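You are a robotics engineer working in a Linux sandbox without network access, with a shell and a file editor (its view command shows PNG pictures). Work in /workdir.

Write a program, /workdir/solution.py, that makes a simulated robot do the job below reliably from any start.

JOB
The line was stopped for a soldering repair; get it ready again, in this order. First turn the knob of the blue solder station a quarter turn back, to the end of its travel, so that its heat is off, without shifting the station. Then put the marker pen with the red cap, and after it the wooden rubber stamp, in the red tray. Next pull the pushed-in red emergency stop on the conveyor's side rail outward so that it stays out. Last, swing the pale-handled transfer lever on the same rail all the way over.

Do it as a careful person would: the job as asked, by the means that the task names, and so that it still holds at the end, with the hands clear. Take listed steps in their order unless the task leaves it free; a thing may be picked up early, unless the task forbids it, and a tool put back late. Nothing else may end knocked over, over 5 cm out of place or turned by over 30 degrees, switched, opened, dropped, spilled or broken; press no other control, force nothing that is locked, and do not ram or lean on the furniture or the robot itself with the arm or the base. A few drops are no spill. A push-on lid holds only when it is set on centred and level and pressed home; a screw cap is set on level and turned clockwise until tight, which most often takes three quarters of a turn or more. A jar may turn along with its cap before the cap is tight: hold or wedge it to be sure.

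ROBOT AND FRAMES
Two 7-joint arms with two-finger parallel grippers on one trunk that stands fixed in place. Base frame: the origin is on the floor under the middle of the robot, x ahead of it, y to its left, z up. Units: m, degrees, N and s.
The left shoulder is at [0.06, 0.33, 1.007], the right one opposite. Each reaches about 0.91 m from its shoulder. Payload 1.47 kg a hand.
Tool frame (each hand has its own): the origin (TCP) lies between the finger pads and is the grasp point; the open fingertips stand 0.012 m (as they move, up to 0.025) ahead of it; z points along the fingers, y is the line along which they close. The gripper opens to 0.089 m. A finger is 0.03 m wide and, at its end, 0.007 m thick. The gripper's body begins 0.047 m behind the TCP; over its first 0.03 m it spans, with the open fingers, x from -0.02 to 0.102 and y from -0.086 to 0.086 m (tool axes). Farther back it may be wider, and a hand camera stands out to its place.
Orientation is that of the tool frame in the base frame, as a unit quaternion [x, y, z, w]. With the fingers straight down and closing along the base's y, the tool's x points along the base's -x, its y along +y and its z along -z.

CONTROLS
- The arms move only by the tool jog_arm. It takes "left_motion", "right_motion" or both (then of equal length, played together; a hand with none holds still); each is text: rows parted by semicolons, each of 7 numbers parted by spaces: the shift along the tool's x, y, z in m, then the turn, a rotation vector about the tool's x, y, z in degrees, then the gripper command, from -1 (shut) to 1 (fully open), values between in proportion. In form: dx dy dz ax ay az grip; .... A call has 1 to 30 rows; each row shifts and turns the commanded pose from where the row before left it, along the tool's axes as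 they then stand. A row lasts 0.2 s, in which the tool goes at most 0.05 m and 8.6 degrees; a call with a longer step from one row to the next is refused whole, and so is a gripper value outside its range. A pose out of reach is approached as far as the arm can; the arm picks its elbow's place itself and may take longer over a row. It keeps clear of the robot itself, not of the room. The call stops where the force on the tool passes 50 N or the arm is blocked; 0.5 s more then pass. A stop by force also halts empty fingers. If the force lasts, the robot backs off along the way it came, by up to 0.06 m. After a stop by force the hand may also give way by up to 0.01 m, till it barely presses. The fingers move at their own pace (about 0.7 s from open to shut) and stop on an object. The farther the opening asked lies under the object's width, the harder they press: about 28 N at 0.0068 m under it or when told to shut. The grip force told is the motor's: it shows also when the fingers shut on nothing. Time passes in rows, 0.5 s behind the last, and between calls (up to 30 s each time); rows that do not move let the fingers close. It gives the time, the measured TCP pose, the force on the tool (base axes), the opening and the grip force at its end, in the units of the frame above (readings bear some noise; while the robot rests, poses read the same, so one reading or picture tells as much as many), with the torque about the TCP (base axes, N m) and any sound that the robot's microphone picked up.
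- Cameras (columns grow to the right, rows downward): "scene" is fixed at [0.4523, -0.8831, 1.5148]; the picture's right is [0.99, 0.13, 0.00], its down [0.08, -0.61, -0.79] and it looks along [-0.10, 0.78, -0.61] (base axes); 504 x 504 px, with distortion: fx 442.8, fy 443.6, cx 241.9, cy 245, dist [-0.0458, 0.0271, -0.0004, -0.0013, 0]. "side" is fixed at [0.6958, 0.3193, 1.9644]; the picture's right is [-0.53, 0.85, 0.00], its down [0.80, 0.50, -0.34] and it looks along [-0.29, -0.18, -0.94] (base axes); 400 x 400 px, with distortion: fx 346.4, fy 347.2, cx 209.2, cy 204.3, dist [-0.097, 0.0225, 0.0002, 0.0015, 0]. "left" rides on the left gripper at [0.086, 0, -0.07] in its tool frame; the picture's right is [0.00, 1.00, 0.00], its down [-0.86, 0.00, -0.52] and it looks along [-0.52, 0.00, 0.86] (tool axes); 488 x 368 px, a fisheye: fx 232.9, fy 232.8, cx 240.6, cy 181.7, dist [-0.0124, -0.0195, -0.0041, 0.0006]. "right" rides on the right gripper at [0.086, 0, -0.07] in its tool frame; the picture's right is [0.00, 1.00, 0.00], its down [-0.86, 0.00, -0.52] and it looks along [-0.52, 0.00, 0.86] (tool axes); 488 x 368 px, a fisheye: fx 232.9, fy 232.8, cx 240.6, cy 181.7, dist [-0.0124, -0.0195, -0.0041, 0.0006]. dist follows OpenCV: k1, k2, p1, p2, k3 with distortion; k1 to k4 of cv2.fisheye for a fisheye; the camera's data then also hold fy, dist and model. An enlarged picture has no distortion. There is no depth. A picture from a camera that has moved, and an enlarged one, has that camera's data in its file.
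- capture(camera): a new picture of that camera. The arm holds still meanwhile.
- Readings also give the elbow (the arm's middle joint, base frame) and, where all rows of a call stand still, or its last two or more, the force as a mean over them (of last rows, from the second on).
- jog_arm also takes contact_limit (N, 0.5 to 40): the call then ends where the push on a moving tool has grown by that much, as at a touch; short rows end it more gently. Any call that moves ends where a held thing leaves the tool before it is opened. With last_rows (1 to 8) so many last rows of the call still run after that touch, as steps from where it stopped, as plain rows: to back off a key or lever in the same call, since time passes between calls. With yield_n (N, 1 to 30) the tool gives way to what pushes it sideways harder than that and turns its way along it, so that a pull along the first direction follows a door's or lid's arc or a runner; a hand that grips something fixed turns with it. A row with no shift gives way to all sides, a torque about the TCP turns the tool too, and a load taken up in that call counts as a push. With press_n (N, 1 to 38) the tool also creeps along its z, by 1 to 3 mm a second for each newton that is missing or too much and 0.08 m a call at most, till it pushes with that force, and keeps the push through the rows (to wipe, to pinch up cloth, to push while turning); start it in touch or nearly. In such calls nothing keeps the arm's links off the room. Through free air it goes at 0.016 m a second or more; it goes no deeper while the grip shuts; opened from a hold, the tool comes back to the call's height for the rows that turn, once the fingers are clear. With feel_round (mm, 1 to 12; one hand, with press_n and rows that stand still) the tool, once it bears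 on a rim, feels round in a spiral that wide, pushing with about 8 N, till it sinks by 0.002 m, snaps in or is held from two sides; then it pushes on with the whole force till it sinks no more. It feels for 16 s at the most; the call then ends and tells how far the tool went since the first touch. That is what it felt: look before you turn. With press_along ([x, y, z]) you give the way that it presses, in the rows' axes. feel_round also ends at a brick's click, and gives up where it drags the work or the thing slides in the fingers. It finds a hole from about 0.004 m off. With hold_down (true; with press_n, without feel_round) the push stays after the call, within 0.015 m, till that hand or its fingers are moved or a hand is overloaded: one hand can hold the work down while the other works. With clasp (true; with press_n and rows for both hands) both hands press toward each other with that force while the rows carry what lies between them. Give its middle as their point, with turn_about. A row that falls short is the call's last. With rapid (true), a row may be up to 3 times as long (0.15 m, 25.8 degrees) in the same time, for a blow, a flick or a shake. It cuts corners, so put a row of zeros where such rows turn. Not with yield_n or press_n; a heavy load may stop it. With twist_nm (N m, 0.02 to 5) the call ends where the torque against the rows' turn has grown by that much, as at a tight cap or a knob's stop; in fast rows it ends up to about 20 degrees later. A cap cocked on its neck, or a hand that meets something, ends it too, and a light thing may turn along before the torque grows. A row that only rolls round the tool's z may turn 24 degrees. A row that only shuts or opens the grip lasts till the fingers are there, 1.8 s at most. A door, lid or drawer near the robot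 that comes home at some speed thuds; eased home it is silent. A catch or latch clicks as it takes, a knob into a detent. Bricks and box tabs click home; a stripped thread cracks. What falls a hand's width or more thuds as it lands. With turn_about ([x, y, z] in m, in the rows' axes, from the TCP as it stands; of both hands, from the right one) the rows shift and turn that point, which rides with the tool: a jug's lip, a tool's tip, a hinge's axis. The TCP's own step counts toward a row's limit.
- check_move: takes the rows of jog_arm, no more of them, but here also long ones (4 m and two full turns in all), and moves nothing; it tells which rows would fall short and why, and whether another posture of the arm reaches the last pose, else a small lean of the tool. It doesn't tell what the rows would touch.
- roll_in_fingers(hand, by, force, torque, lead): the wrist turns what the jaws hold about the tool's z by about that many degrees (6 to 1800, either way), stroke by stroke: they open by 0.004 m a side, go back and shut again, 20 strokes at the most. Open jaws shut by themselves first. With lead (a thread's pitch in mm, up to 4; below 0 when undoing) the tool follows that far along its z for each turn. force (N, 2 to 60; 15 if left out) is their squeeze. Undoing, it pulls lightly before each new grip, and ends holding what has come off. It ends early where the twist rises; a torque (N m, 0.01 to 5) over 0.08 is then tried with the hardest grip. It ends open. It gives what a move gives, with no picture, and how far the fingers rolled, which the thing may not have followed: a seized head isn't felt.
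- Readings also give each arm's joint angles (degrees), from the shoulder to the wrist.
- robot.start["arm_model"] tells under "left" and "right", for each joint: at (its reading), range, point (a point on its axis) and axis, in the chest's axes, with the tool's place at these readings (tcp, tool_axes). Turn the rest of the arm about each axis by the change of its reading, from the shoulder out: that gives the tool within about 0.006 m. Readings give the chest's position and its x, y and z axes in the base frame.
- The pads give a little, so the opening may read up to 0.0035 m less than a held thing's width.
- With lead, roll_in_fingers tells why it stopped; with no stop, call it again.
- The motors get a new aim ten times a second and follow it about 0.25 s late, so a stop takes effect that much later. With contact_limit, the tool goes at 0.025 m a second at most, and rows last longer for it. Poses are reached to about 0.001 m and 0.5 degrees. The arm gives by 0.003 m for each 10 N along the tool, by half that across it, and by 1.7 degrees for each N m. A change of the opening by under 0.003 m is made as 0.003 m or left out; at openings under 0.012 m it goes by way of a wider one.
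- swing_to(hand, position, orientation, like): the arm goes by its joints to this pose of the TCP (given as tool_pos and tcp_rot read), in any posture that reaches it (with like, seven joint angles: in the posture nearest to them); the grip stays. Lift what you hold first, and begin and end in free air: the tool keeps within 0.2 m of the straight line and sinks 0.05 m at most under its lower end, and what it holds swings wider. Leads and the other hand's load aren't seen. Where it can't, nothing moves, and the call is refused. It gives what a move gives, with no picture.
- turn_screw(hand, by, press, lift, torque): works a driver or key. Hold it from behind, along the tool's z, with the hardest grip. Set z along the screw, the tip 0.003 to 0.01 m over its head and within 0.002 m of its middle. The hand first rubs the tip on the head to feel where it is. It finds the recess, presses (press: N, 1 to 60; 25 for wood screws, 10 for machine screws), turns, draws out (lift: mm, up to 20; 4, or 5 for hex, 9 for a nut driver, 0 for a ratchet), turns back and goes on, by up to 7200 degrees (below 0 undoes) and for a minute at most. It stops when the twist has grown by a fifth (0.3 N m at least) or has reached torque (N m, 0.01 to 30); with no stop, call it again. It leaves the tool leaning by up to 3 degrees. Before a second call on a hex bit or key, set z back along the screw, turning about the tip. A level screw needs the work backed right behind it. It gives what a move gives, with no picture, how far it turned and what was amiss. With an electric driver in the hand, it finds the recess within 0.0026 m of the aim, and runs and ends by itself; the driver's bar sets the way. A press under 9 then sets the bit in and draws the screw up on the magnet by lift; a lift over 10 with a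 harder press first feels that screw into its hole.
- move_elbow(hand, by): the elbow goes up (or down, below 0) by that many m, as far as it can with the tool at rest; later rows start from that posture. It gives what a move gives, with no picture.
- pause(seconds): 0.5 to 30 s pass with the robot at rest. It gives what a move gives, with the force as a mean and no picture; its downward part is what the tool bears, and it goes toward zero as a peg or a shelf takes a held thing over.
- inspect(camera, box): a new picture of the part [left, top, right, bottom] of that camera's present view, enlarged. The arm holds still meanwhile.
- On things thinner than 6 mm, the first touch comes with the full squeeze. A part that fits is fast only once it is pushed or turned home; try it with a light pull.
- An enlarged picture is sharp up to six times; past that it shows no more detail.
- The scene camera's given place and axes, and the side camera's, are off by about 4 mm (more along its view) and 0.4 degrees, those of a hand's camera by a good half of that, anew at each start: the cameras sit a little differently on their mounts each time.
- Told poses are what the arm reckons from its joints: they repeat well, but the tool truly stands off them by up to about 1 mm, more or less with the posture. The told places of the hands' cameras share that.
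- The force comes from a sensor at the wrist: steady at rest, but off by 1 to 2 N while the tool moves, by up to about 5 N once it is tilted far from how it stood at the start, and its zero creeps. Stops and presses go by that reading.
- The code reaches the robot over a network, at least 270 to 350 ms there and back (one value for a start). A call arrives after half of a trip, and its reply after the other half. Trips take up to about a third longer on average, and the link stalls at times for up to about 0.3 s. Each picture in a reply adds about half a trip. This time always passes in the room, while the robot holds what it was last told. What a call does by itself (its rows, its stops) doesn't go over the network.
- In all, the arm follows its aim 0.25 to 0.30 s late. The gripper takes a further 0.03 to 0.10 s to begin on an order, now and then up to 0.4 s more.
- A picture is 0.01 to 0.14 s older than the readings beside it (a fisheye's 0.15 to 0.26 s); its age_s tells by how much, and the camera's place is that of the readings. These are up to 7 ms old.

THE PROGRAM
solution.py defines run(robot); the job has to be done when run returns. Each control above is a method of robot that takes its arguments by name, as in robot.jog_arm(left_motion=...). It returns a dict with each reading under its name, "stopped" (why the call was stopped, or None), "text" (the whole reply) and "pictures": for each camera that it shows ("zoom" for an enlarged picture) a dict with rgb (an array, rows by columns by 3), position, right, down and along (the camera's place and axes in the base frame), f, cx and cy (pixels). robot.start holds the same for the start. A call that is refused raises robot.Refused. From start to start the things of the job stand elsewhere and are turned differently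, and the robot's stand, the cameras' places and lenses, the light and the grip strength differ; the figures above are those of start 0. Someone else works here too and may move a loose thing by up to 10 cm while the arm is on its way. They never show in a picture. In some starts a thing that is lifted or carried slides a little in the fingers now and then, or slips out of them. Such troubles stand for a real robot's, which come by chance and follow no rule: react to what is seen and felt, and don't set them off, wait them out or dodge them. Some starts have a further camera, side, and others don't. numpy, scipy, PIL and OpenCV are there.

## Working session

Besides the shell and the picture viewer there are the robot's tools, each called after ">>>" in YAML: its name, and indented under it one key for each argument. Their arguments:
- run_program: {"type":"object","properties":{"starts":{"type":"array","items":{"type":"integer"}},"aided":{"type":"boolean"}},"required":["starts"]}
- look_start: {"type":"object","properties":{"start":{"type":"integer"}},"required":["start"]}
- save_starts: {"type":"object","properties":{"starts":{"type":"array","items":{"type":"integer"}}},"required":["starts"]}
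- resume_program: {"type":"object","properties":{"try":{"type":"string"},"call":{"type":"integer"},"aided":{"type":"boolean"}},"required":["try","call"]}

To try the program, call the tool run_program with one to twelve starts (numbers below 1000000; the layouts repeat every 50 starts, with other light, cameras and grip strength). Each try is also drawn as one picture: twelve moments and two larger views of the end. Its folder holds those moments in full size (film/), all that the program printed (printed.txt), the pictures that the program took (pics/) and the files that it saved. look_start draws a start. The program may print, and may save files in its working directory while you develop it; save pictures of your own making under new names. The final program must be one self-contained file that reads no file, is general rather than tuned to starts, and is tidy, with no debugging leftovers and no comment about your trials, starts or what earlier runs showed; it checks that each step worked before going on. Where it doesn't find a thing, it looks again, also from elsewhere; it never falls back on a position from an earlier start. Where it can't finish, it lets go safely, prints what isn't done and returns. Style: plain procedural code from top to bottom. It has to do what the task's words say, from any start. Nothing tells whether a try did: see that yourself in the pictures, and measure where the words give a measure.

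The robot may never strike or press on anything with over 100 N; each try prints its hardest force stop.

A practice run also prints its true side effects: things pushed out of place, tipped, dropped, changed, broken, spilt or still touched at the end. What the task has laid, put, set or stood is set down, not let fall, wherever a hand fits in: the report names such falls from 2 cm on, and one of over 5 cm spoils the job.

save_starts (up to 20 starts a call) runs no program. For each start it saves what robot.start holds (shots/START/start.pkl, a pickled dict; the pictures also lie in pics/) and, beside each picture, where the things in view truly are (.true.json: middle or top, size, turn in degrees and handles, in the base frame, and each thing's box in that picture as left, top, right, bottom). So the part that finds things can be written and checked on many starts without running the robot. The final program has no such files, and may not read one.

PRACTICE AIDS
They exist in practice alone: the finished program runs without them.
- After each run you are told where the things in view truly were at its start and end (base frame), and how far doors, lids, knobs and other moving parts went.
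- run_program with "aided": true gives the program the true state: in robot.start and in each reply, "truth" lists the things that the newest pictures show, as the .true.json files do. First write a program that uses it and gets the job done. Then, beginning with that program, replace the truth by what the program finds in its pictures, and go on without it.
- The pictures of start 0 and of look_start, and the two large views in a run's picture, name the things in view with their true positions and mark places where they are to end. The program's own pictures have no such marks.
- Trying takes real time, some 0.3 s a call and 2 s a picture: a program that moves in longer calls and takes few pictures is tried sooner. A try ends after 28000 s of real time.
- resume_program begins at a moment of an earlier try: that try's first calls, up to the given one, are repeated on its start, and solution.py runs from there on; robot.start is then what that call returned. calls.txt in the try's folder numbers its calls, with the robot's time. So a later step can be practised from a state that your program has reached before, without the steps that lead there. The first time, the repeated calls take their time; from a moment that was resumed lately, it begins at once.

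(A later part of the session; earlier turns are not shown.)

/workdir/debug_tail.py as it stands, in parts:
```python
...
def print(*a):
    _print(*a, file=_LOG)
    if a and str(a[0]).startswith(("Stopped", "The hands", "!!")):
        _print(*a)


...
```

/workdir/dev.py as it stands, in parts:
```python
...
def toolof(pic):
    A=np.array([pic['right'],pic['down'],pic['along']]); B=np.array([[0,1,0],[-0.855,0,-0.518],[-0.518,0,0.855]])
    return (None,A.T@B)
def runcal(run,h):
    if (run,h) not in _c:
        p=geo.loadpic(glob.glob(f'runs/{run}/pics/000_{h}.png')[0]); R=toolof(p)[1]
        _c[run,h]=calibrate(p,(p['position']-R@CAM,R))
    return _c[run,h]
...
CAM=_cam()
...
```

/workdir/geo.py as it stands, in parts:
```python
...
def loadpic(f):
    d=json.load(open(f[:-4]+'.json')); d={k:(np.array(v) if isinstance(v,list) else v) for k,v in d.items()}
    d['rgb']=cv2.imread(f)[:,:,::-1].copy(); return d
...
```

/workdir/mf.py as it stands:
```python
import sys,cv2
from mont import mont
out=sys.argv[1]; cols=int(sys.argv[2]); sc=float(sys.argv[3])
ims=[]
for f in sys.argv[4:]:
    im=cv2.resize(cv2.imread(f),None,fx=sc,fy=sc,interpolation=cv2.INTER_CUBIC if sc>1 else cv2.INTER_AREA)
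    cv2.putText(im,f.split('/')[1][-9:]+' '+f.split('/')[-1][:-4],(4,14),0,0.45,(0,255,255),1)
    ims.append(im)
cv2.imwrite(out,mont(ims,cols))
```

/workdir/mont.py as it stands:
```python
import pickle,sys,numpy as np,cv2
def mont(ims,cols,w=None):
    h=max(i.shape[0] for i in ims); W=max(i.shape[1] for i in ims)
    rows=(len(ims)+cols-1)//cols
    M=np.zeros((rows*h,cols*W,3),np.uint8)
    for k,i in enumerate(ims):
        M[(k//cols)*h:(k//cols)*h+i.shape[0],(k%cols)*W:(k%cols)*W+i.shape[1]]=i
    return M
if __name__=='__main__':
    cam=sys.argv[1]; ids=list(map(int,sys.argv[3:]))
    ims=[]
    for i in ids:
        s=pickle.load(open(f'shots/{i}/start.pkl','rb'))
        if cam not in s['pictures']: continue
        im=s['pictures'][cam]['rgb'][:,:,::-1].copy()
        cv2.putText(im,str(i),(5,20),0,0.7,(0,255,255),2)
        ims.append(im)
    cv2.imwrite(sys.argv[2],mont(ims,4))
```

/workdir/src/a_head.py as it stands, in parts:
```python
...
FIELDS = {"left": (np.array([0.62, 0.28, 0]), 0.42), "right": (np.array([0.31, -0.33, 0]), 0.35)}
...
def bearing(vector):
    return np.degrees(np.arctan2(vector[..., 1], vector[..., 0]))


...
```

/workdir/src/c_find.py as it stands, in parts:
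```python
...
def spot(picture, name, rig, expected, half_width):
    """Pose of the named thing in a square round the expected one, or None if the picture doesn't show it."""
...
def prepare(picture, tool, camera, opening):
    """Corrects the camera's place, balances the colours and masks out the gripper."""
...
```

```bash
cd /workdir && for s in 30 32 33 34 36 39 31; do echo "== $s"; awk '{printf "%s:%s:%s ", $1,$2,substr($4,1,3)}' runs/020_start$s/calls.txt | fold -w 250; echo; done; python mf.py v/a.png 6 0.55 $(for s in 30 32; do ls runs/020_start$s/pics/*left.png | tail -n +4 | head -12; done); python mf.py v/b.png 6 0.55 $(for s in 33 34; do ls runs/020_start$s/pics/*left.png | tail -n +4 | head -12; done);  python mf.py v/c.png 6 0.55 $(for s in 36 39; do ls runs/020_start$s/pics/*left.png | tail -n +4 | head -12; done)
```

```text
== 30
1:5.0:swi 2:5.3:cap 3:8.1:jog 4:13.6:swi 5:15.3:jog 6:15.6:cap 7:17.8:jog 8:18.2:ins 9:21.0:jog 10:21.4:ins 11:22.8:jog 12:25.8:jog 13:27.7:jog 14:31.0:jog 15:32.5:jog 16:35.8:jog 17:37.8:jog 18:41.1:jog 19:42.7:jog 20:44.0:jog 21:44.3:ins 22:47.4:jo
g 23:51.4:swi 24:51.8:cap 25:56.8:jog 26:57.1:cap 27:59.9:jog 28:60.2:cap 29:64.7:jog 30:65.8:jog 31:67.5:jog 32:70.9:jog 33:72.4:jog 34:73.5:jog 35:73.8:cap 36:77.1:jog 37:77.4:cap 38:80.3:jog 39:80.6:cap 40:85.1:jog 41:86.2:jog 42:87.9:jog 43:93.3:
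jog 44:93.7:cap 45:97.9:jog 46:100.4:jog 47:101.9:jog 48:103.8:jog 49:104.2:cap 50:110.0:jog 51:110.3:cap 52:113.6:jog 53:113.9:cap 54:117.6:jog 55:119.3:jog 56:123.7:jog 57:124.1:cap 58:128.3:jog 59:131.2:jog 60:132.7:jog 61:134.4:jog 62:134.7:cap 6
3:137.8:jog 64:141.2:swi 65:143.4:swi 66:143.7:cap 67:147.0:jog 68:147.3:cap 69:149.2:jog 70:152.4:jog 71:154.1:jog 72:156.6:jog 73:159.1:jog 74:160.3:jog 75:160.7:cap 76:163.6:jog 77:166.0:swi 78:166.4:cap 79:168.9:jog 80:169.3:cap 81:171.4:jog 82:1
74.7:jog 83:176.4:jog 84:180.7:jog 85:183.8:jog 86:185.8:jog 87:187.9:jog 88:188.3:cap 89:190.0:jog 
== 32
1:1.4:jog 2:6.3:swi 3:6.7:cap 4:14.0:swi 5:15.7:jog 6:16.0:cap 7:18.1:jog 8:18.5:ins 9:21.3:jog 10:21.7:ins 11:23.6:jog 12:26.6:jog 13:28.9:jog 14:32.2:jog 15:33.7:jog 16:37.0:jog 17:38.5:jog 18:41.8:jog 19:43.3:jog 20:44.6:jog 21:44.9:ins 22:48.0:jo
g 23:51.7:swi 24:52.1:cap 25:59.4:jog 26:59.7:cap 27:62.5:jog 28:62.8:cap 29:67.2:jog 30:68.4:jog 31:69.9:jog 32:71.6:jog 33:74.7:jog 34:76.5:swi 35:76.8:cap 36:80.8:jog 37:81.1:cap 38:84.0:jog 39:84.3:cap 40:89.1:jog 41:90.1:jog 42:91.8:jog 43:96.8:
jog 44:97.1:cap 45:101.3:jog 46:103.6:jog 47:105.1:jog 48:107.0:jog 49:107.4:cap 50:111.8:jog 51:112.0:cap 52:115.4:jog 53:115.7:cap 54:119.3:jog 55:121.0:jog 56:127.1:jog 57:127.4:cap 58:131.6:jog 59:134.5:jog 60:136.2:jog 61:137.9:jog 62:138.2:cap 
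63:141.5:jog 64:143.5:swi 65:145.4:swi 66:145.7:cap 67:148.8:jog 68:149.1:cap 69:151.0:jog 70:154.2:jog 71:155.9:jog 72:158.4:jog 73:160.5:jog 74:161.8:jog 75:162.2:cap 76:165.0:jog 77:167.5:swi 78:167.8:cap 79:169.9:jog 80:170.2:cap 81:172.3:jog 82:
175.7:jog 83:177.4:jog 84:181.7:jog 85:184.8:jog 86:186.8:jog 87:188.8:jog 88:189.2:cap 89:190.9:jog 
== 33
1:5.0:swi 2:5.3:cap 3:12.1:swi 4:13.7:jog 5:14.0:cap 6:16.2:jog 7:16.5:ins 8:19.4:jog 9:19.8:ins 10:21.6:jog 11:24.5:jog 12:26.0:jog 13:29.2:jog 14:30.7:jog 15:33.9:jog 16:35.4:jog 17:38.6:jog 18:40.1:jog 19:41.3:jog 20:41.6:ins 21:44.7:jog 22:48.5:s
wi 23:48.8:cap 24:53.6:jog 25:53.9:cap 26:57.0:jog 27:57.3:cap 28:60.1:jog 29:61.7:swi 30:62.0:cap 31:66.9:jog 32:67.2:cap 33:70.7:jog 34:71.0:cap 35:75.1:jog 36:76.2:jog 37:77.8:jog 38:84.0:jog 39:84.3:cap 40:88.5:jog 41:90.6:jog 42:92.0:jog 43:93.9
:jog 44:94.2:cap 45:99.3:jog 46:99.7:cap 47:102.9:jog 48:103.2:cap 49:107.1:jog 50:108.8:jog 51:114.1:jog 52:114.6:cap 53:118.8:jog 54:121.6:jog 55:123.1:jog 56:124.7:jog 57:125.0:cap 58:128.2:jog 59:130.8:swi 60:132.6:swi 61:132.9:cap 62:136.0:jog 6
3:136.3:cap 64:138.1:jog 65:141.2:jog 66:142.8:jog 67:145.3:jog 68:147.8:jog 69:149.0:jog 70:150.0:jog 71:150.4:cap 72:153.2:jog 73:155.5:swi 74:155.8:cap 75:157.8:jog 76:158.1:cap 77:160.2:jog 78:163.4:jog 79:165.1:jog 80:169.3:jog 81:172.4:jog 82:1
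74.1:jog 83:176.1:jog 84:176.4:cap 85:178.0:jog 
== 34
1:5.1:swi 2:5.4:cap 3:12.6:swi 4:14.3:jog 5:14.6:cap 6:16.8:jog 7:17.2:ins 8:20.0:jog 9:20.3:ins 10:22.2:jog 11:25.2:jog 12:27.0:jog 13:30.3:jog 14:31.8:jog 15:35.2:jog 16:36.6:jog 17:40.0:jog 18:41.5:jog 19:42.8:jog 20:43.1:ins 21:46.3:jog 22:49.9:s
wi 23:50.3:cap 24:54.5:jog 25:54.8:cap 26:58.0:jog 27:58.3:cap 28:62.8:jog 29:63.8:jog 30:65.5:jog 31:67.2:jog 32:70.5:jog 33:72.6:swi 34:73.0:cap 35:77.8:jog 36:78.1:cap 37:81.2:jog 38:81.6:cap 39:86.0:jog 40:87.0:jog 41:88.7:jog 42:94.4:jog 43:94.7
:cap 44:98.9:jog 45:101.5:jog 46:102.9:jog 47:104.8:jog 48:105.2:cap 49:109.6:jog 50:109.9:cap 51:113.0:jog 52:113.3:cap 53:116.9:jog 54:118.6:jog 55:122.7:jog 56:123.0:cap 57:127.2:jog 58:130.3:jog 59:131.8:jog 60:133.6:jog 61:133.9:cap 62:137.3:jog
 63:139.1:swi 64:141.0:swi 65:141.3:cap 66:144.2:jog 67:144.6:cap 68:146.4:jog 69:149.6:jog 70:151.6:jog 71:154.1:jog 72:156.4:jog 73:157.7:jog 74:158.8:jog 75:159.2:cap 76:162.1:jog 77:164.3:swi 78:164.6:cap 79:166.7:jog 80:167.1:cap 81:169.2:jog 82
:172.5:jog 83:174.2:jog 84:178.5:jog 85:181.6:jog 86:183.2:jog 87:185.3:jog 88:185.6:cap 89:187.3:jog 
== 36
1:5.1:swi 2:5.4:cap 3:8.7:jog 4:13.6:swi 5:15.3:jog 6:15.8:cap 7:18.1:jog 8:18.4:ins 9:21.4:jog 10:21.9:ins 11:23.9:jog 12:27.0:jog 13:28.5:jog 14:31.9:jog 15:33.4:jog 16:36.8:jog 17:38.3:jog 18:41.6:jog 19:43.2:jog 20:44.5:jog 21:45.0:ins 22:48.2:jo
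g 23:51.9:swi 24:52.4:cap 25:59.4:jog 26:59.7:cap 27:62.7:jog 28:63.1:cap 29:66.0:jog 30:68.2:swi 31:68.7:cap 32:72.6:jog 33:73.0:cap 34:76.0:jog 35:76.3:cap 36:80.7:jog 37:81.8:jog 38:83.5:jog 39:88.7:jog 40:89.1:cap 41:93.3:jog 42:95.8:jog 43:97.4:
jog 44:99.4:jog 45:99.7:cap 46:104.1:jog 47:104.5:cap 48:107.9:jog 49:108.3:cap 50:112.1:jog 51:113.8:jog 52:117.9:jog 53:118.3:cap 54:122.6:jog 55:125.5:jog 56:127.1:jog 57:128.9:jog 58:129.2:cap 59:132.4:jog 60:135.6:swi 61:137.6:swi 62:137.9:cap 6
3:140.9:jog 64:141.3:cap 65:143.3:jog 66:146.5:jog 67:148.3:jog 68:150.8:jog 69:153.7:jog 70:155.0:jog 71:155.4:cap 72:158.4:jog 73:161.4:swi 74:161.8:cap 75:164.9:jog 76:165.3:cap 77:167.5:jog 78:170.9:jog 79:172.7:jog 80:177.0:jog 81:180.4:jog 82:1
82.1:jog 83:184.3:jog 84:184.6:cap 85:186.4:jog 
== 39
1:5.1:swi 2:5.5:cap 3:12.7:swi 4:14.5:jog 5:14.8:cap 6:17.1:jog 7:17.5:ins 8:20.5:jog 9:20.9:ins 10:22.9:jog 11:26.1:jog 12:28.0:jog 13:31.4:jog 14:32.9:jog 15:36.3:jog 16:37.9:jog 17:41.3:jog 18:42.9:jog 19:44.3:jog 20:44.8:ins 21:48.0:jog 22:52.1:s
wi 23:52.4:cap 24:56.8:jog 25:57.3:cap 26:60.1:jog 27:60.5:cap 28:65.0:jog 29:66.2:jog 30:67.8:jog 31:73.3:jog 32:73.7:cap 33:78.0:jog 34:80.5:jog 35:82.0:jog 36:84.0:jog 37:84.4:cap 38:88.2:jog 39:88.6:cap 40:91.8:jog 41:92.2:cap 42:95.8:jog 43:97.6
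:jog 44:99.3:jog 45:101.1:jog 46:102.4:jog 47:102.8:cap 48:106.6:jog 49:107.0:cap 50:110.7:jog 51:111.2:cap 52:114.9:jog 53:116.7:jog 54:120.6:jog 55:121.0:cap 56:125.3:jog 57:128.3:jog 58:129.9:jog 59:131.7:jog 60:132.3:cap 61:135.5:jog 62:139.2:swi
 63:141.2:swi 64:141.6:cap 65:145.0:jog 66:145.4:cap 67:147.3:jog 68:150.6:jog 69:152.7:jog 70:155.3:jog 71:157.2:jog 72:158.8:jog 73:159.3:cap 74:162.3:jog 75:164.9:swi 76:165.3:cap 77:167.5:jog 78:167.8:cap 79:170.0:jog 80:173.5:jog 81:175.2:jog 82
:179.6:jog 83:182.7:jog 84:184.2:jog 85:186.3:jog 86:186.7:cap 87:188.6:jog 
== 31
1:5.2:swi 2:5.6:cap 3:12.3:swi 4:14.0:jog 5:14.4:cap 6:16.6:jog 7:17.0:ins 8:19.8:jog 9:20.2:ins 10:21.5:jog 11:24.6:jog 12:26.2:jog 13:29.5:jog 14:31.0:jog 15:34.4:jog 16:35.9:jog 17:39.2:jog 18:40.6:jog 19:42.0:jog 20:42.3:ins 21:45.4:jog 22:49.3:s
wi 23:49.6:cap 24:65.1:jog 25:65.5:cap 26:77.8:jog 27:78.2:cap 28:82.7:jog 29:83.8:jog 30:85.3:jog 31:92.4:jog 32:92.8:cap 33:97.0:jog 34:99.5:jog 35:100.9:jog 36:103.0:jog 37:103.4:cap 38:109.4:jog 39:109.8:cap 40:113.0:jog 41:113.4:cap 42:117.0:jog
 43:118.7:jog 44:124.6:jog 45:125.0:cap 46:129.2:jog 47:132.5:jog 48:134.1:jog 49:135.7:jog 50:136.1:cap 51:139.2:jog 52:142.7:swi 53:144.7:swi 54:145.0:cap 55:148.1:jog 56:148.4:cap 57:150.3:jog 58:153.5:jog 59:155.2:jog 60:157.7:jog 61:160.1:jog 62
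:161.3:jog 63:162.4:jog 64:162.8:cap 65:165.7:jog 66:168.1:swi 67:168.4:cap 68:170.5:jog 69:170.9:cap 70:172.9:jog 71:176.3:jog 72:178.0:jog 73:182.3:jog 74:185.4:jog 75:187.5:jog 76:189.7:jog 77:190.1:cap 78:191.8:jog 
```

View /workdir/v/a.png

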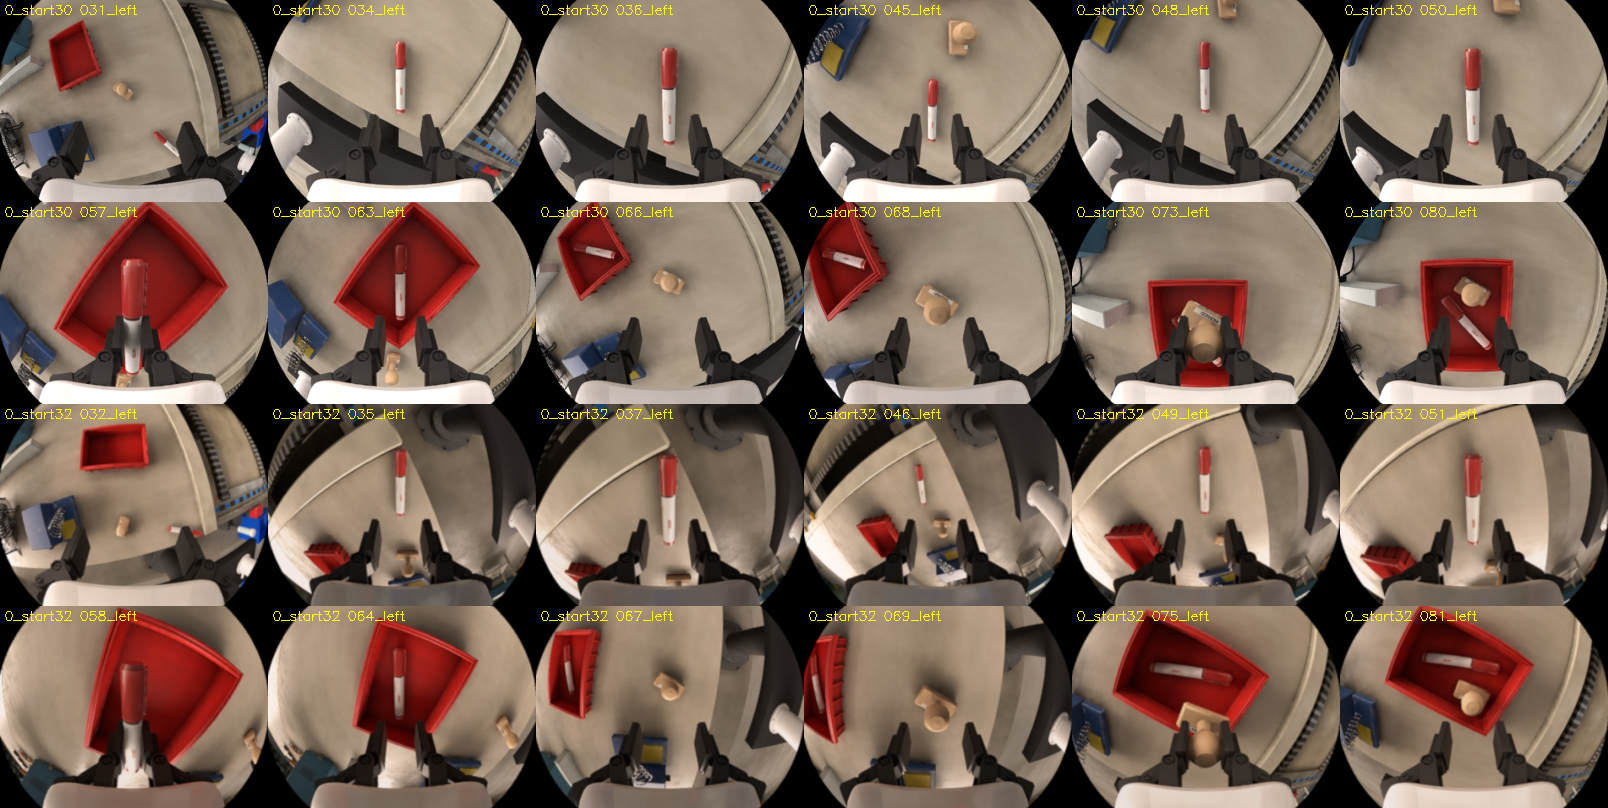

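View /workdir/v/b.png

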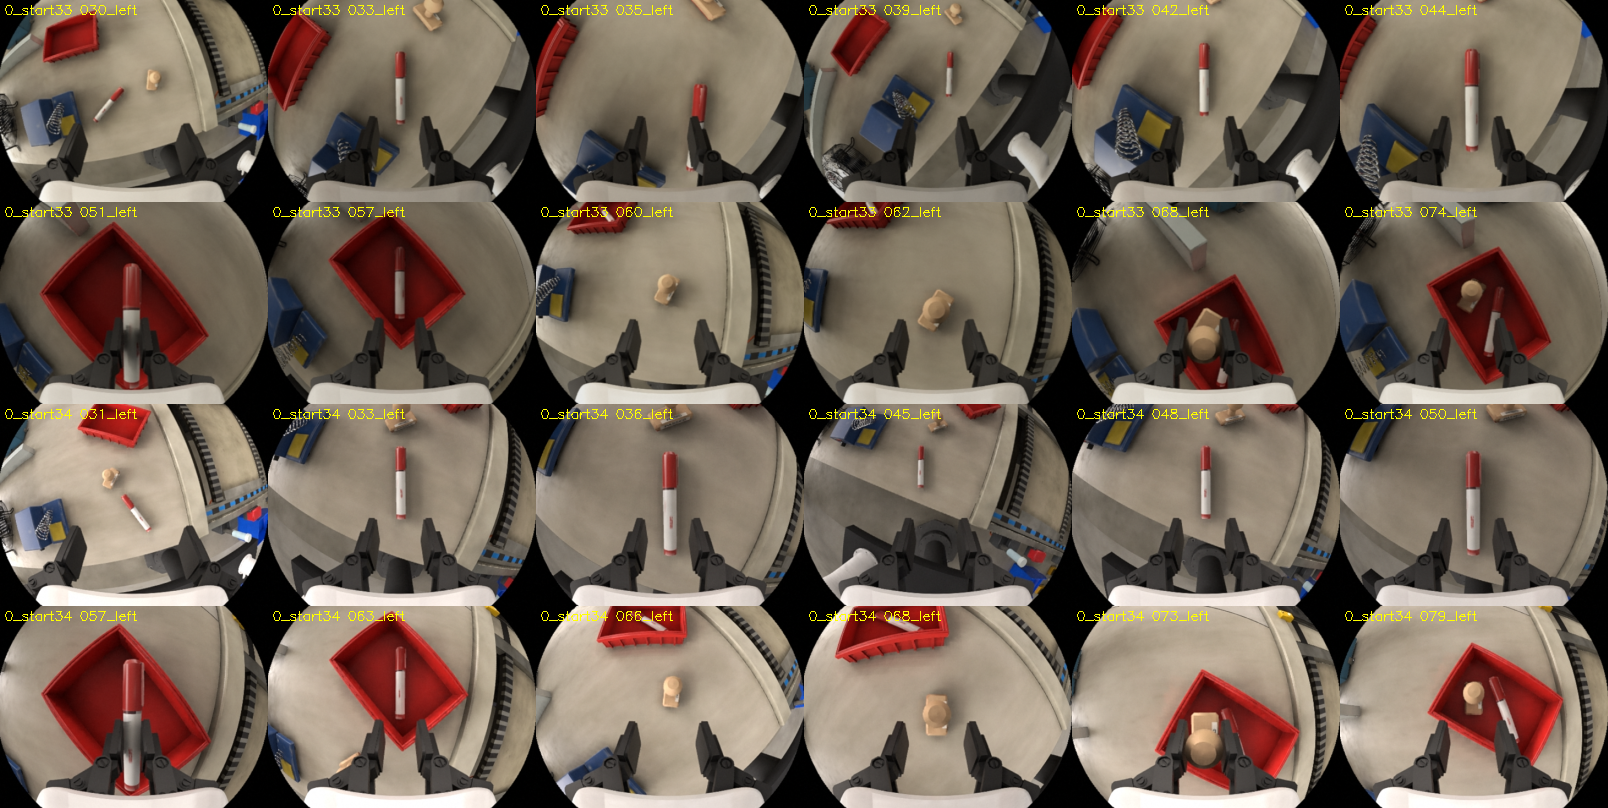

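View /workdir/v/c.png

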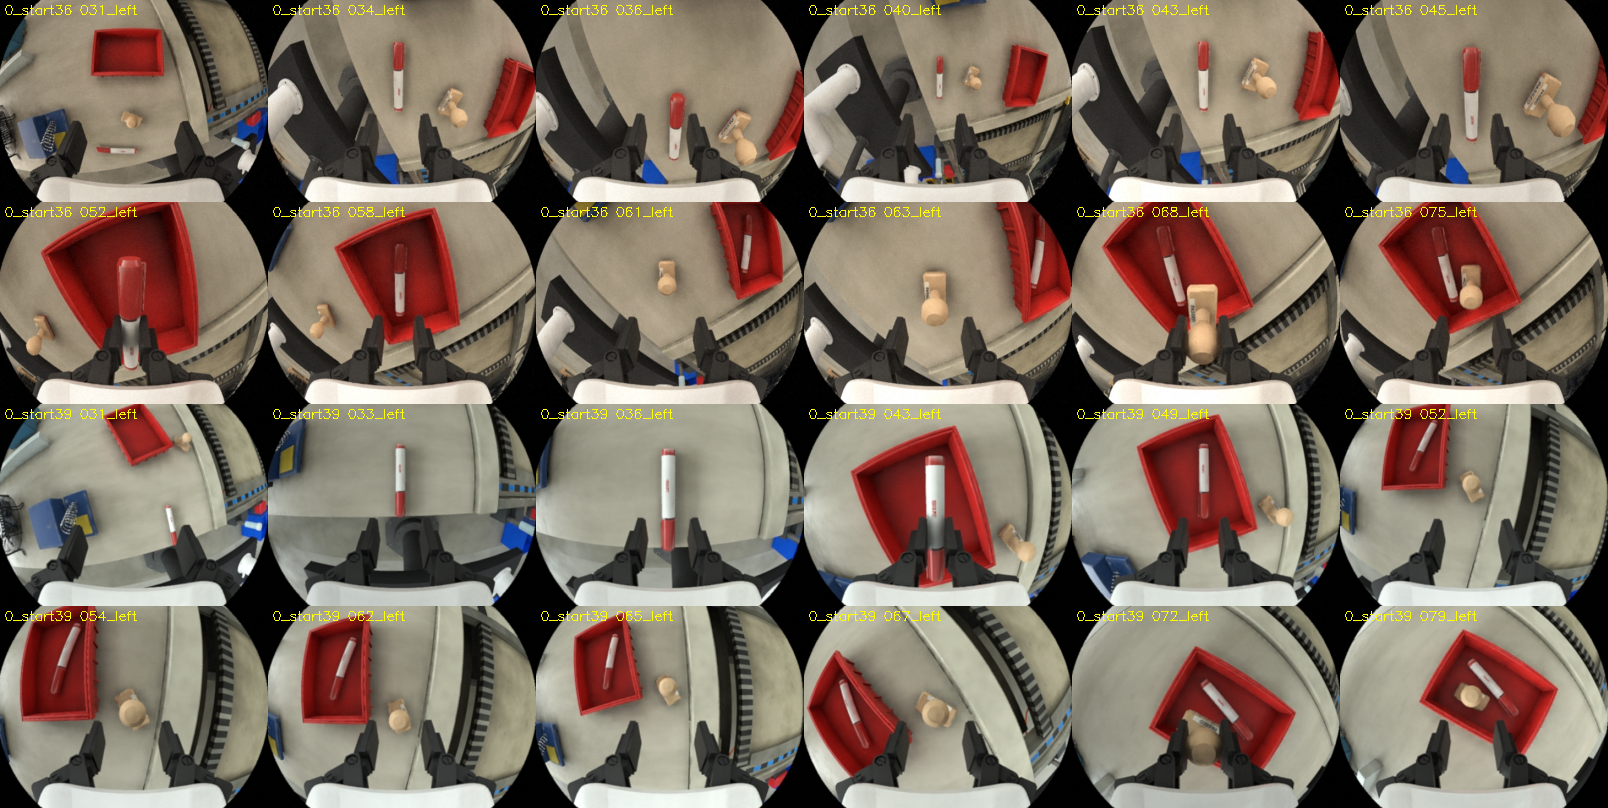

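```bash
cd /workdir && cat > w7.py <<'E'
from dev import *
def show(run,ns,name,w):
    for n in ns:
        p=geo.loadpic(f'runs/{run}/pics/{n:03d}_left.png'); R=toolof(p)[1]
        p=prepare(p,(p['position']-R@CAM,R),runcal(run,'left'),w)
        f=spot(p,name,SimpleNamespace(bench=0.765,things={}),(FIELDS['left'][0],LEVEL),0.42)
        print(run,n,'tcp',(p['position']-R@CAM).round(3),None if f is None else (f[0].round(3),round(float(bearing(f[1][:,0])),1)))
if __name__=='__main__':
    show('020_start30',(34,36,45,50),'marker',0.041)
    show('020_start32',(35,37,46,51),'marker',0.041)
    show('020_start33',(33,39,44),'marker',0.041)
    show('020_start34',(33,36,45,50),'marker',0.041)
    show('020_start36',(34,40,45),'marker',0.041)
    show('020_start39',(52,54,62,67),'stamp',0.055)
E
python w7.py
```

```text
020_start30 34 tcp [0.357 0.109 0.92 ] (array([0.379, 0.122, 0.774]), 31.5)
020_start30 36 tcp [0.369 0.117 0.842] (array([0.379, 0.122, 0.774]), 31.5)
020_start30 45 tcp [0.487 0.19  0.914] (array([0.447, 0.171, 0.774]), 34.0)
020_start30 50 tcp [0.439 0.166 0.842] (array([0.447, 0.17 , 0.774]), 34.0)
020_start32 35 tcp [0.415 0.035 0.922] (array([0.419, 0.042, 0.774]), -116.5)
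020_start32 37 tcp [0.416 0.038 0.842] (array([0.418, 0.042, 0.774]), -116.0)
020_start32 46 tcp [0.416 0.038 1.067] (array([0.49 , 0.08 , 0.774]), -112.5)
020_start32 51 tcp [0.487 0.075 0.843] (array([0.489, 0.082, 0.774]), -112.5)
020_start33 33 tcp [0.542 0.297 0.913] (array([0.56 , 0.27 , 0.774]), -55.5)
020_start33 39 tcp [0.5   0.354 1.061] (array([0.502, 0.285, 0.774]), -57.0)
020_start33 44 tcp [0.482 0.31  0.836] (array([0.501, 0.284, 0.774]), -57.0)
020_start34 33 tcp [0.459 0.171 0.908] (array([0.525, 0.196, 0.774]), 21.5)
020_start34 36 tcp [0.493 0.186 0.837] (array([0.525, 0.196, 0.774]), 21.5)
020_start34 45 tcp [0.381 0.14  1.062] (array([0.492, 0.238, 0.774]), 22.0)
020_start34 50 tcp [0.459 0.225 0.836] (array([0.491, 0.237, 0.774]), 22.0)
020_start36 34 tcp [0.408 0.293 0.918] (array([0.404, 0.292, 0.774]), 74.0)
020_start36 40 tcp [0.406 0.292 1.062] (array([0.401, 0.233, 0.774]), 73.5)
020_start36 45 tcp [0.402 0.233 0.838] (array([0.401, 0.232, 0.774]), 73.5)
020_start39 52 tcp [ 0.649 -0.04   0.943] (array([ 0.712, -0.025,  0.765]), 38.0)
020_start39 54 tcp [ 0.686 -0.029  0.873] (array([ 0.712, -0.026,  0.765]), 38.0)
020_start39 62 tcp [ 0.701 -0.028  0.914] (array([ 0.713, -0.025,  0.765]), 28.0)
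020_start39 67 tcp [ 0.689 -0.013  0.872] (array([ 0.712, -0.026,  0.765]), 28.5)
```

>>> run_program:
  starts: [40,41,42,43,44,45,46,47,48,49]

```text
start 40: the program ran to its end; ended at 167 s after 75 calls; force stops 0; side effects: none; picture: runs/021_start40/film.png
truly, at the start (base frame, m): solder station heat knob middle [0.38, 0.528, 0.793], turned to 90.0 degrees (shut 0.0, open 270.0); marker pen middle [0.405, 0.223, 0.774], turned 57.0 degrees; red reject tray top [0.78, 0.358, 0.769], turned -157.0 degrees; rubber stamp middle [0.504, 0.172, 0.803], turned 89.0 degrees; emergency stop middle [0.25, -0.43, 0.774], slid to 0.012 (shut 0.0, open 0.012); transfer lever middle [0.238, -0.21, 0.822], turned to 0.0 degrees (shut 0.0, open 50.0); solder station middle [0.462, 0.48, 0.833], turned -90.0 degrees
truly, at the end (base frame, m): solder station heat knob middle [0.38, 0.528, 0.793], turned to 0.0 degrees (shut 0.0, open 270.0); marker pen middle [0.749, 0.366, 0.779], turned 58.0 degrees; red reject tray top [0.78, 0.358, 0.769], turned -157.0 degrees; rubber stamp middle [0.812, 0.36, 0.807], turned 61.0 degrees; emergency stop middle [0.25, -0.43, 0.786], slid to 0.0 (shut 0.0, open 0.012); transfer lever middle [0.238, -0.116, 0.778], turned to 50.0 degrees (shut 0.0, open 50.0); solder station middle [0.462, 0.48, 0.833], turned -90.0 degrees; red reject tray middle [0.78, 0.358, 0.79], turned -157.0 degrees
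truly, parts that move: solder station heat knob turns from 0 (shut) to 270 (open) degrees: 90 at the start, -0 to 90.2 on the way, 0 at the end; emergency stop slides from 0 (shut) to 12 (open) mm: 12 at the start, -0 to 12 on the way, 0 at the end; transfer lever turns from 0 (shut) to 50 (open) degrees: 0 at the start, 0 to 50 on the way, 50 at the end; fan impeller turns from 0 (shut) to 360 (open) degrees: -0 at the start, -0 to -0 on the way, -0 at the end; capacitance meter power switch turns from 0 (shut) to 50 (open) degrees: -0 at the start, -0 to -0 on the way, -0 at the end
Done: turn the heat off
Done: put the marker in the tray
Done: put the stamp in the tray
Done: pull the emergency stop out
Done: swing the lever over

start 41: the program ran to its end; ended at 164 s after 82 calls; force stops 0; side effects: none; picture: runs/021_start41/film.png
truly, at the start (base frame, m): solder station heat knob middle [0.48, 0.578, 0.793], turned to 90.0 degrees (shut 0.0, open 270.0); marker pen middle [0.458, 0.326, 0.774], turned -63.0 degrees; red reject tray top [0.77, 0.263, 0.769], turned 73.0 degrees; rubber stamp middle [0.553, 0.204, 0.803], turned -90.0 degrees; emergency stop middle [0.35, -0.38, 0.774], slid to 0.012 (shut 0.0, open 0.012); transfer lever middle [0.338, -0.16, 0.822], turned to 0.0 degrees (shut 0.0, open 50.0); solder station middle [0.562, 0.53, 0.833], turned -90.0 degrees
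truly, at the end (base frame, m): solder station heat knob middle [0.48, 0.577, 0.793], turned to 0.0 degrees (shut 0.0, open 270.0); marker pen middle [0.768, 0.289, 0.777], turned -79.0 degrees; red reject tray top [0.77, 0.263, 0.769], turned 73.0 degrees; rubber stamp middle [0.732, 0.223, 0.807], turned -77.0 degrees; emergency stop middle [0.35, -0.38, 0.786], slid to 0.0001 (shut 0.0, open 0.012); transfer lever middle [0.338, -0.066, 0.778], turned to 50.0 degrees (shut 0.0, open 50.0); solder station middle [0.562, 0.53, 0.833], turned -90.0 degrees; red reject tray middle [0.77, 0.263, 0.79], turned 73.0 degrees
truly, parts that move: solder station heat knob turns from 0 (shut) to 270 (open) degrees: 90 at the start, -0 to 90 on the way, 0 at the end; emergency stop slides from 0 (shut) to 12 (open) mm: 12 at the start, -0 to 12 on the way, 0.1 at the end; transfer lever turns from 0 (shut) to 50 (open) degrees: 0 at the start, 0 to 50 on the way, 50 at the end; fan impeller turns from 0 (shut) to 360 (open) degrees: -0 at the start, -0 to -0 on the way, -0 at the end
Done: turn the heat off
Done: put the marker in the tray
Done: put the stamp in the tray
Done: pull the emergency stop out
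Done: swing the lever over

start 42: the program ran to its end; ended at 180 s after 86 calls; force stops 0; side effects: none; picture: runs/021_start42/film.png
truly, at the start (base frame, m): solder station heat knob middle [0.481, 0.578, 0.793], turned to 90.0 degrees (shut 0.0, open 270.0); marker pen middle [0.46, 0.173, 0.774], turned -163.0 degrees; red reject tray top [0.793, 0.236, 0.769], turned -47.0 degrees; rubber stamp middle [0.577, 0.119, 0.803], turned 10.0 degrees; emergency stop middle [0.35, -0.38, 0.774], slid to 0.012 (shut 0.0, open 0.012); transfer lever middle [0.338, -0.16, 0.822], turned to 0.0 degrees (shut 0.0, open 50.0)
truly, at the end (base frame, m): solder station heat knob middle [0.48, 0.577, 0.793], turned to 0.0 degrees (shut 0.0, open 270.0); marker pen middle [0.804, 0.223, 0.777], turned 173.0 degrees; red reject tray top [0.793, 0.236, 0.769], turned -47.0 degrees; rubber stamp middle [0.77, 0.28, 0.807], turned 18.0 degrees; emergency stop middle [0.35, -0.38, 0.786], slid to 0.0 (shut 0.0, open 0.012); transfer lever middle [0.338, -0.067, 0.778], turned to 50.0 degrees (shut 0.0, open 50.0); solder station middle [0.562, 0.53, 0.833], turned -90.0 degrees; red reject tray middle [0.793, 0.236, 0.79], turned -47.0 degrees
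truly, parts that move: solder station heat knob turns from 0 (shut) to 270 (open) degrees: 90 at the start, -0 to 90 on the way, 0 at the end; emergency stop slides from 0 (shut) to 12 (open) mm: 12 at the start, -0 to 12 on the way, 0 at the end; transfer lever turns from 0 (shut) to 50 (open) degrees: 0 at the start, 0 to 50 on the way, 50 at the end; fan impeller turns from 0 (shut) to 360 (open) degrees: -0 at the start, -0 to -0 on the way, -0 at the end
Done: turn the heat off
Done: put the marker in the tray
Done: put the stamp in the tray
Done: pull the emergency stop out
Done: swing the lever over

start 43: the program ran to its end; ended at 182 s after 86 calls; force stops 0; side effects: none; picture: runs/021_start43/film.png
truly, at the start (base frame, m): solder station heat knob middle [0.43, 0.528, 0.793], turned to 90.0 degrees (shut 0.0, open 270.0); marker pen middle [0.368, 0.262, 0.774], turned -107.0 degrees; red reject tray top [0.627, 0.194, 0.769], turned 52.0 degrees; rubber stamp middle [0.574, 0.032, 0.803], turned 172.0 degrees; emergency stop middle [0.3, -0.43, 0.774], slid to 0.012 (shut 0.0, open 0.012); transfer lever middle [0.288, -0.21, 0.822], turned to 0.0 degrees (shut 0.0, open 50.0); red reject tray middle [0.627, 0.194, 0.79], turned 52.0 degrees
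truly, at the end (base frame, m): solder station heat knob middle [0.43, 0.526, 0.793], turned to 0.0 degrees (shut 0.0, open 270.0); marker pen middle [0.636, 0.189, 0.779], turned -148.0 degrees; red reject tray top [0.627, 0.194, 0.769], turned 52.0 degrees; rubber stamp middle [0.64, 0.248, 0.807], turned -128.0 degrees; emergency stop middle [0.3, -0.43, 0.786], slid to 0.0 (shut 0.0, open 0.012); transfer lever middle [0.288, -0.116, 0.778], turned to 50.0 degrees (shut 0.0, open 50.0); solder station middle [0.512, 0.479, 0.833], turned -90.0 degrees; red reject tray middle [0.627, 0.194, 0.79], turned 52.0 degrees; small axial fan middle [0.57, 0.87, 0.843], turned 110.0 degrees
truly, parts that move: solder station heat knob turns from 0 (shut) to 270 (open) degrees: 90 at the start, -0 to 90.4 on the way, 0 at the end; emergency stop slides from 0 (shut) to 12 (open) mm: 12 at the start, -0 to 12 on the way, 0 at the end; transfer lever turns from 0 (shut) to 50 (open) degrees: 0 at the start, 0 to 50 on the way, 50 at the end; fan impeller turns from 0 (shut) to 360 (open) degrees: -0 at the start, -0 to -0 on the way, -0 at the end
Done: turn the heat off
Done: put the marker in the tray
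Done: put the stamp in the tray
Done: pull the emergency stop out
Done: swing the lever over

start 44: the program ran to its end; ended at 188 s after 89 calls; force stops 0; side effects: none; picture: runs/021_start44/film.png
truly, at the start (base frame, m): solder station heat knob middle [0.48, 0.478, 0.793], turned to 90.0 degrees (shut 0.0, open 270.0); marker pen middle [0.532, 0.222, 0.774], turned 43.0 degrees; red reject tray top [0.805, 0.256, 0.769], turned -178.0 degrees; rubber stamp middle [0.596, 0.119, 0.803], turned -31.0 degrees; emergency stop middle [0.35, -0.48, 0.774], slid to 0.012 (shut 0.0, open 0.012); transfer lever middle [0.338, -0.26, 0.822], turned to 0.0 degrees (shut 0.0, open 50.0)
truly, at the end (base frame, m): solder station heat knob middle [0.48, 0.477, 0.793], turned to 0.0 degrees (shut 0.0, open 270.0); marker pen middle [0.793, 0.257, 0.778], turned 42.0 degrees; red reject tray top [0.805, 0.256, 0.769], turned -178.0 degrees; rubber stamp middle [0.758, 0.279, 0.807], turned 36.0 degrees; emergency stop middle [0.35, -0.48, 0.786], slid to 0.0 (shut 0.0, open 0.012); transfer lever middle [0.338, -0.166, 0.778], turned to 50.0 degrees (shut 0.0, open 50.0); solder station middle [0.562, 0.43, 0.833], turned -90.0 degrees; small axial fan middle [0.62, 0.82, 0.843], turned 110.0 degrees; red reject tray middle [0.805, 0.256, 0.79], turned -178.0 degrees; fan impeller middle [0.62, 0.82, 0.811], turned to -0.0 degrees (shut 0.0, open 360.0)
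truly, parts that move: solder station heat knob turns from 0 (shut) to 270 (open) degrees: 90 at the start, -0 to 90 on the way, 0 at the end; emergency stop slides from 0 (shut) to 12 (open) mm: 12 at the start, -0 to 12 on the way, 0 at the end; transfer lever turns from 0 (shut) to 50 (open) degrees: 0 at the start, 0 to 50 on the way, 50 at the end; fan impeller turns from 0 (shut) to 360 (open) degrees: -0 at the start, -0 to -0 on the way, -0 at the end
Done: turn the heat off
Done: put the marker in the tray
Done: put the stamp in the tray
Done: pull the emergency stop out
Done: swing the lever over

start 45: the program ran to its end; ended at 169 s after 78 calls; force stops 0; side effects: none; picture: runs/021_start45/film.png
truly, at the start (base frame, m): solder station heat knob middle [0.48, 0.478, 0.793], turned to 90.0 degrees (shut 0.0, open 270.0); marker pen middle [0.43, 0.257, 0.774], turned -23.0 degrees; red reject tray top [0.83, 0.203, 0.769], turned -64.0 degrees; rubber stamp middle [0.645, -0.004, 0.803], turned 155.0 degrees; emergency stop middle [0.35, -0.48, 0.774], slid to 0.012 (shut 0.0, open 0.012); transfer lever middle [0.338, -0.26, 0.822], turned to 0.0 degrees (shut 0.0, open 50.0)
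truly, at the end (base frame, m): solder station heat knob middle [0.48, 0.477, 0.793], turned to 0.0 degrees (shut 0.0, open 270.0); marker pen middle [0.823, 0.215, 0.778], turned -23.0 degrees; red reject tray top [0.83, 0.203, 0.769], turned -64.0 degrees; rubber stamp middle [0.843, 0.152, 0.807], turned 178.0 degrees; emergency stop middle [0.35, -0.48, 0.786], slid to 0.0 (shut 0.0, open 0.012); transfer lever middle [0.338, -0.166, 0.778], turned to 50.0 degrees (shut 0.0, open 50.0); solder station middle [0.562, 0.43, 0.833], turned -90.0 degrees; small axial fan middle [0.62, 0.82, 0.843], turned 110.0 degrees; fan impeller middle [0.62, 0.82, 0.811], turned to -0.0 degrees (shut 0.0, open 360.0)
truly, parts that move: solder station heat knob turns from 0 (shut) to 270 (open) degrees: 90 at the start, -0 to 90 on the way, 0 at the end; emergency stop slides from 0 (shut) to 12 (open) mm: 12 at the start, -0 to 12 on the way, 0 at the end; transfer lever turns from 0 (shut) to 50 (open) degrees: 0 at the start, 0 to 50 on the way, 50 at the end; fan impeller turns from 0 (shut) to 360 (open) degrees: -0 at the start, -0 to -0 on the way, -0 at the end
Done: turn the heat off
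Done: put the marker in the tray
Done: put the stamp in the tray
Done: pull the emergency stop out
Done: swing the lever over

start 46: the program ran to its end; ended at 162 s after 77 calls; force stops 0; side effects: none; picture: runs/021_start46/film.png
truly, at the start (base frame, m): solder station heat knob middle [0.43, 0.528, 0.793], turned to 90.0 degrees (shut 0.0, open 270.0); marker pen middle [0.347, 0.15, 0.774], turned 90.0 degrees; red reject tray top [0.509, 0.198, 0.769], turned -140.0 degrees; rubber stamp middle [0.606, 0.017, 0.803], turned 116.0 degrees; emergency stop middle [0.3, -0.43, 0.774], slid to 0.012 (shut 0.0, open 0.012); transfer lever middle [0.288, -0.21, 0.822], turned to 0.0 degrees (shut 0.0, open 50.0); red reject tray middle [0.509, 0.198, 0.79], turned -140.0 degrees
truly, at the end (base frame, m): solder station heat knob middle [0.43, 0.527, 0.793], turned to 0.0 degrees (shut 0.0, open 270.0); marker pen middle [0.501, 0.189, 0.778], turned 80.0 degrees; red reject tray top [0.509, 0.198, 0.769], turned -140.0 degrees; rubber stamp middle [0.553, 0.221, 0.807], turned 102.0 degrees; emergency stop middle [0.3, -0.43, 0.786], slid to 0.0 (shut 0.0, open 0.012); transfer lever middle [0.288, -0.116, 0.778], turned to 50.0 degrees (shut 0.0, open 50.0); solder station middle [0.512, 0.48, 0.833], turned -90.0 degrees; red reject tray middle [0.509, 0.198, 0.79], turned -140.0 degrees; small axial fan middle [0.57, 0.87, 0.843], turned 110.0 degrees
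truly, parts that move: solder station heat knob turns from 0 (shut) to 270 (open) degrees: 90 at the start, -0 to 90 on the way, 0 at the end; emergency stop slides from 0 (shut) to 12 (open) mm: 12 at the start, -0 to 12 on the way, 0 at the end; transfer lever turns from 0 (shut) to 50 (open) degrees: 0 at the start, 0 to 50 on the way, 50 at the end; fan impeller turns from 0 (shut) to 360 (open) degrees: -0 at the start, -0 to -0 on the way, -0 at the end
Done: turn the heat off
Done: put the marker in the tray
Done: put the stamp in the tray
Done: pull the emergency stop out
Done: swing the lever over

start 47: the program ran to its end; ended at 166 s after 75 calls; force stops 0; side effects: none; picture: runs/021_start47/film.png
truly, at the start (base frame, m): solder station heat knob middle [0.38, 0.528, 0.793], turned to 90.0 degrees (shut 0.0, open 270.0); marker pen middle [0.342, 0.192, 0.774], turned -85.0 degrees; red reject tray top [0.675, 0.209, 0.769], turned -4.0 degrees; rubber stamp middle [0.329, 0.013, 0.803], turned 114.0 degrees; emergency stop middle [0.25, -0.43, 0.774], slid to 0.012 (shut 0.0, open 0.012); transfer lever middle [0.238, -0.21, 0.822], turned to 0.0 degrees (shut 0.0, open 50.0); red reject tray middle [0.675, 0.209, 0.79], turned -4.0 degrees; solder station middle [0.462, 0.48, 0.833], turned -90.0 degrees
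truly, at the end (base frame, m): solder station heat knob middle [0.38, 0.527, 0.793], turned to 0.0 degrees (shut 0.0, open 270.0); marker pen middle [0.632, 0.211, 0.778], turned -67.0 degrees; red reject tray top [0.675, 0.209, 0.769], turned -4.0 degrees; rubber stamp middle [0.705, 0.208, 0.807], turned 147.0 degrees; emergency stop middle [0.25, -0.43, 0.786], slid to 0.0001 (shut 0.0, open 0.012); transfer lever middle [0.238, -0.116, 0.778], turned to 50.0 degrees (shut 0.0, open 50.0); solder station middle [0.462, 0.48, 0.833], turned -90.0 degrees; red reject tray middle [0.675, 0.209, 0.79], turned -4.0 degrees
truly, parts that move: solder station heat knob turns from 0 (shut) to 270 (open) degrees: 90 at the start, -0 to 90 on the way, 0 at the end; emergency stop slides from 0 (shut) to 12 (open) mm: 12 at the start, -0 to 12 on the way, 0.1 at the end; transfer lever turns from 0 (shut) to 50 (open) degrees: 0 at the start, 0 to 50 on the way, 50 at the end; fan impeller turns from 0 (shut) to 360 (open) degrees: -0 at the start, -0 to -0 on the way, -0 at the end
Done: turn the heat off
Done: put the marker in the tray
Done: put the stamp in the tray
Done: pull the emergency stop out
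Done: swing the lever over

start 48: the program ran to its end; ended at 164 s after 78 calls; force stops 0; side effects: none; picture: runs/021_start48/film.png
truly, at the start (base frame, m): solder station heat knob middle [0.38, 0.528, 0.793], turned to 90.0 degrees (shut 0.0, open 270.0); marker pen middle [0.315, 0.14, 0.774], turned -120.0 degrees; red reject tray top [0.478, 0.18, 0.769], turned -7.0 degrees; rubber stamp middle [0.567, 0.037, 0.803], turned -9.0 degrees; emergency stop middle [0.25, -0.43, 0.774], slid to 0.012 (shut 0.0, open 0.012); transfer lever middle [0.238, -0.21, 0.822], turned to 0.0 degrees (shut 0.0, open 50.0); red reject tray middle [0.478, 0.18, 0.79], turned -7.0 degrees; solder station middle [0.462, 0.48, 0.833], turned -90.0 degrees
truly, at the end (base frame, m): solder station heat knob middle [0.38, 0.527, 0.793], turned to 0.0 degrees (shut 0.0, open 270.0); marker pen middle [0.494, 0.176, 0.778], turned -47.0 degrees; red reject tray top [0.478, 0.18, 0.769], turned -7.0 degrees; rubber stamp middle [0.426, 0.173, 0.807], turned -60.0 degrees; emergency stop middle [0.25, -0.43, 0.786], slid to 0.0 (shut 0.0, open 0.012); transfer lever middle [0.238, -0.116, 0.778], turned to 50.0 degrees (shut 0.0, open 50.0); solder station middle [0.462, 0.48, 0.833], turned -90.0 degrees; red reject tray middle [0.478, 0.18, 0.79], turned -7.0 degrees
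truly, parts that move: solder station heat knob turns from 0 (shut) to 270 (open) degrees: 90 at the start, -0 to 90.1 on the way, 0 at the end; emergency stop slides from 0 (shut) to 12 (open) mm: 12 at the start, 0 to 12 on the way, 0 at the end; transfer lever turns from 0 (shut) to 50 (open) degrees: 0 at the start, 0 to 50 on the way, 50 at the end; fan impeller turns from 0 (shut) to 360 (open) degrees: -0 at the start, -0 to -0 on the way, -0 at the end
Done: turn the heat off
Done: put the marker in the tray
Done: put the stamp in the tray
Done: pull the emergency stop out
Done: swing the lever over

start 49: the program ran to its end; ended at 170 s after 79 calls; force stops 0; side effects: none; picture: runs/021_start49/film.png
truly, at the start (base frame, m): solder station heat knob middle [0.48, 0.528, 0.793], turned to 90.0 degrees (shut 0.0, open 270.0); marker pen middle [0.406, 0.246, 0.774], turned -71.0 degrees; red reject tray top [0.712, 0.14, 0.769], turned 110.0 degrees; rubber stamp middle [0.528, 0.2, 0.803], turned 178.0 degrees; emergency stop middle [0.35, -0.43, 0.774], slid to 0.012 (shut 0.0, open 0.012); transfer lever middle [0.338, -0.21, 0.822], turned to 0.0 degrees (shut 0.0, open 50.0); solder station middle [0.562, 0.48, 0.833], turned -90.0 degrees; red reject tray middle [0.712, 0.14, 0.79], turned 110.0 degrees
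truly, at the end (base frame, m): solder station heat knob middle [0.48, 0.528, 0.793], turned to 0.2 degrees (shut 0.0, open 270.0); marker pen middle [0.703, 0.134, 0.778], turned -50.0 degrees; red reject tray top [0.712, 0.141, 0.769], turned 110.0 degrees; rubber stamp middle [0.708, 0.193, 0.807], turned 141.0 degrees; emergency stop middle [0.35, -0.43, 0.786], slid to 0.0 (shut 0.0, open 0.012); transfer lever middle [0.338, -0.116, 0.778], turned to 50.0 degrees (shut 0.0, open 50.0); solder station middle [0.561, 0.48, 0.833], turned -90.0 degrees; red reject tray middle [0.712, 0.141, 0.79], turned 110.0 degrees; small axial fan middle [0.62, 0.87, 0.843], turned 110.0 degrees
truly, parts that move: solder station heat knob turns from 0 (shut) to 270 (open) degrees: 90 at the start, 0 to 90 on the way, 0.2 at the end; emergency stop slides from 0 (shut) to 12 (open) mm: 12 at the start, -0 to 12 on the way, 0 at the end; transfer lever turns from 0 (shut) to 50 (open) degrees: 0 at the start, 0 to 50 on the way, 50 at the end; fan impeller turns from 0 (shut) to 360 (open) degrees: -0 at the start, -0 to -0 on the way, -0 at the end
Done: turn the heat off
Done: put the marker in the tray
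Done: put the stamp in the tray
Done: pull the emergency stop out
Done: swing the lever over
```

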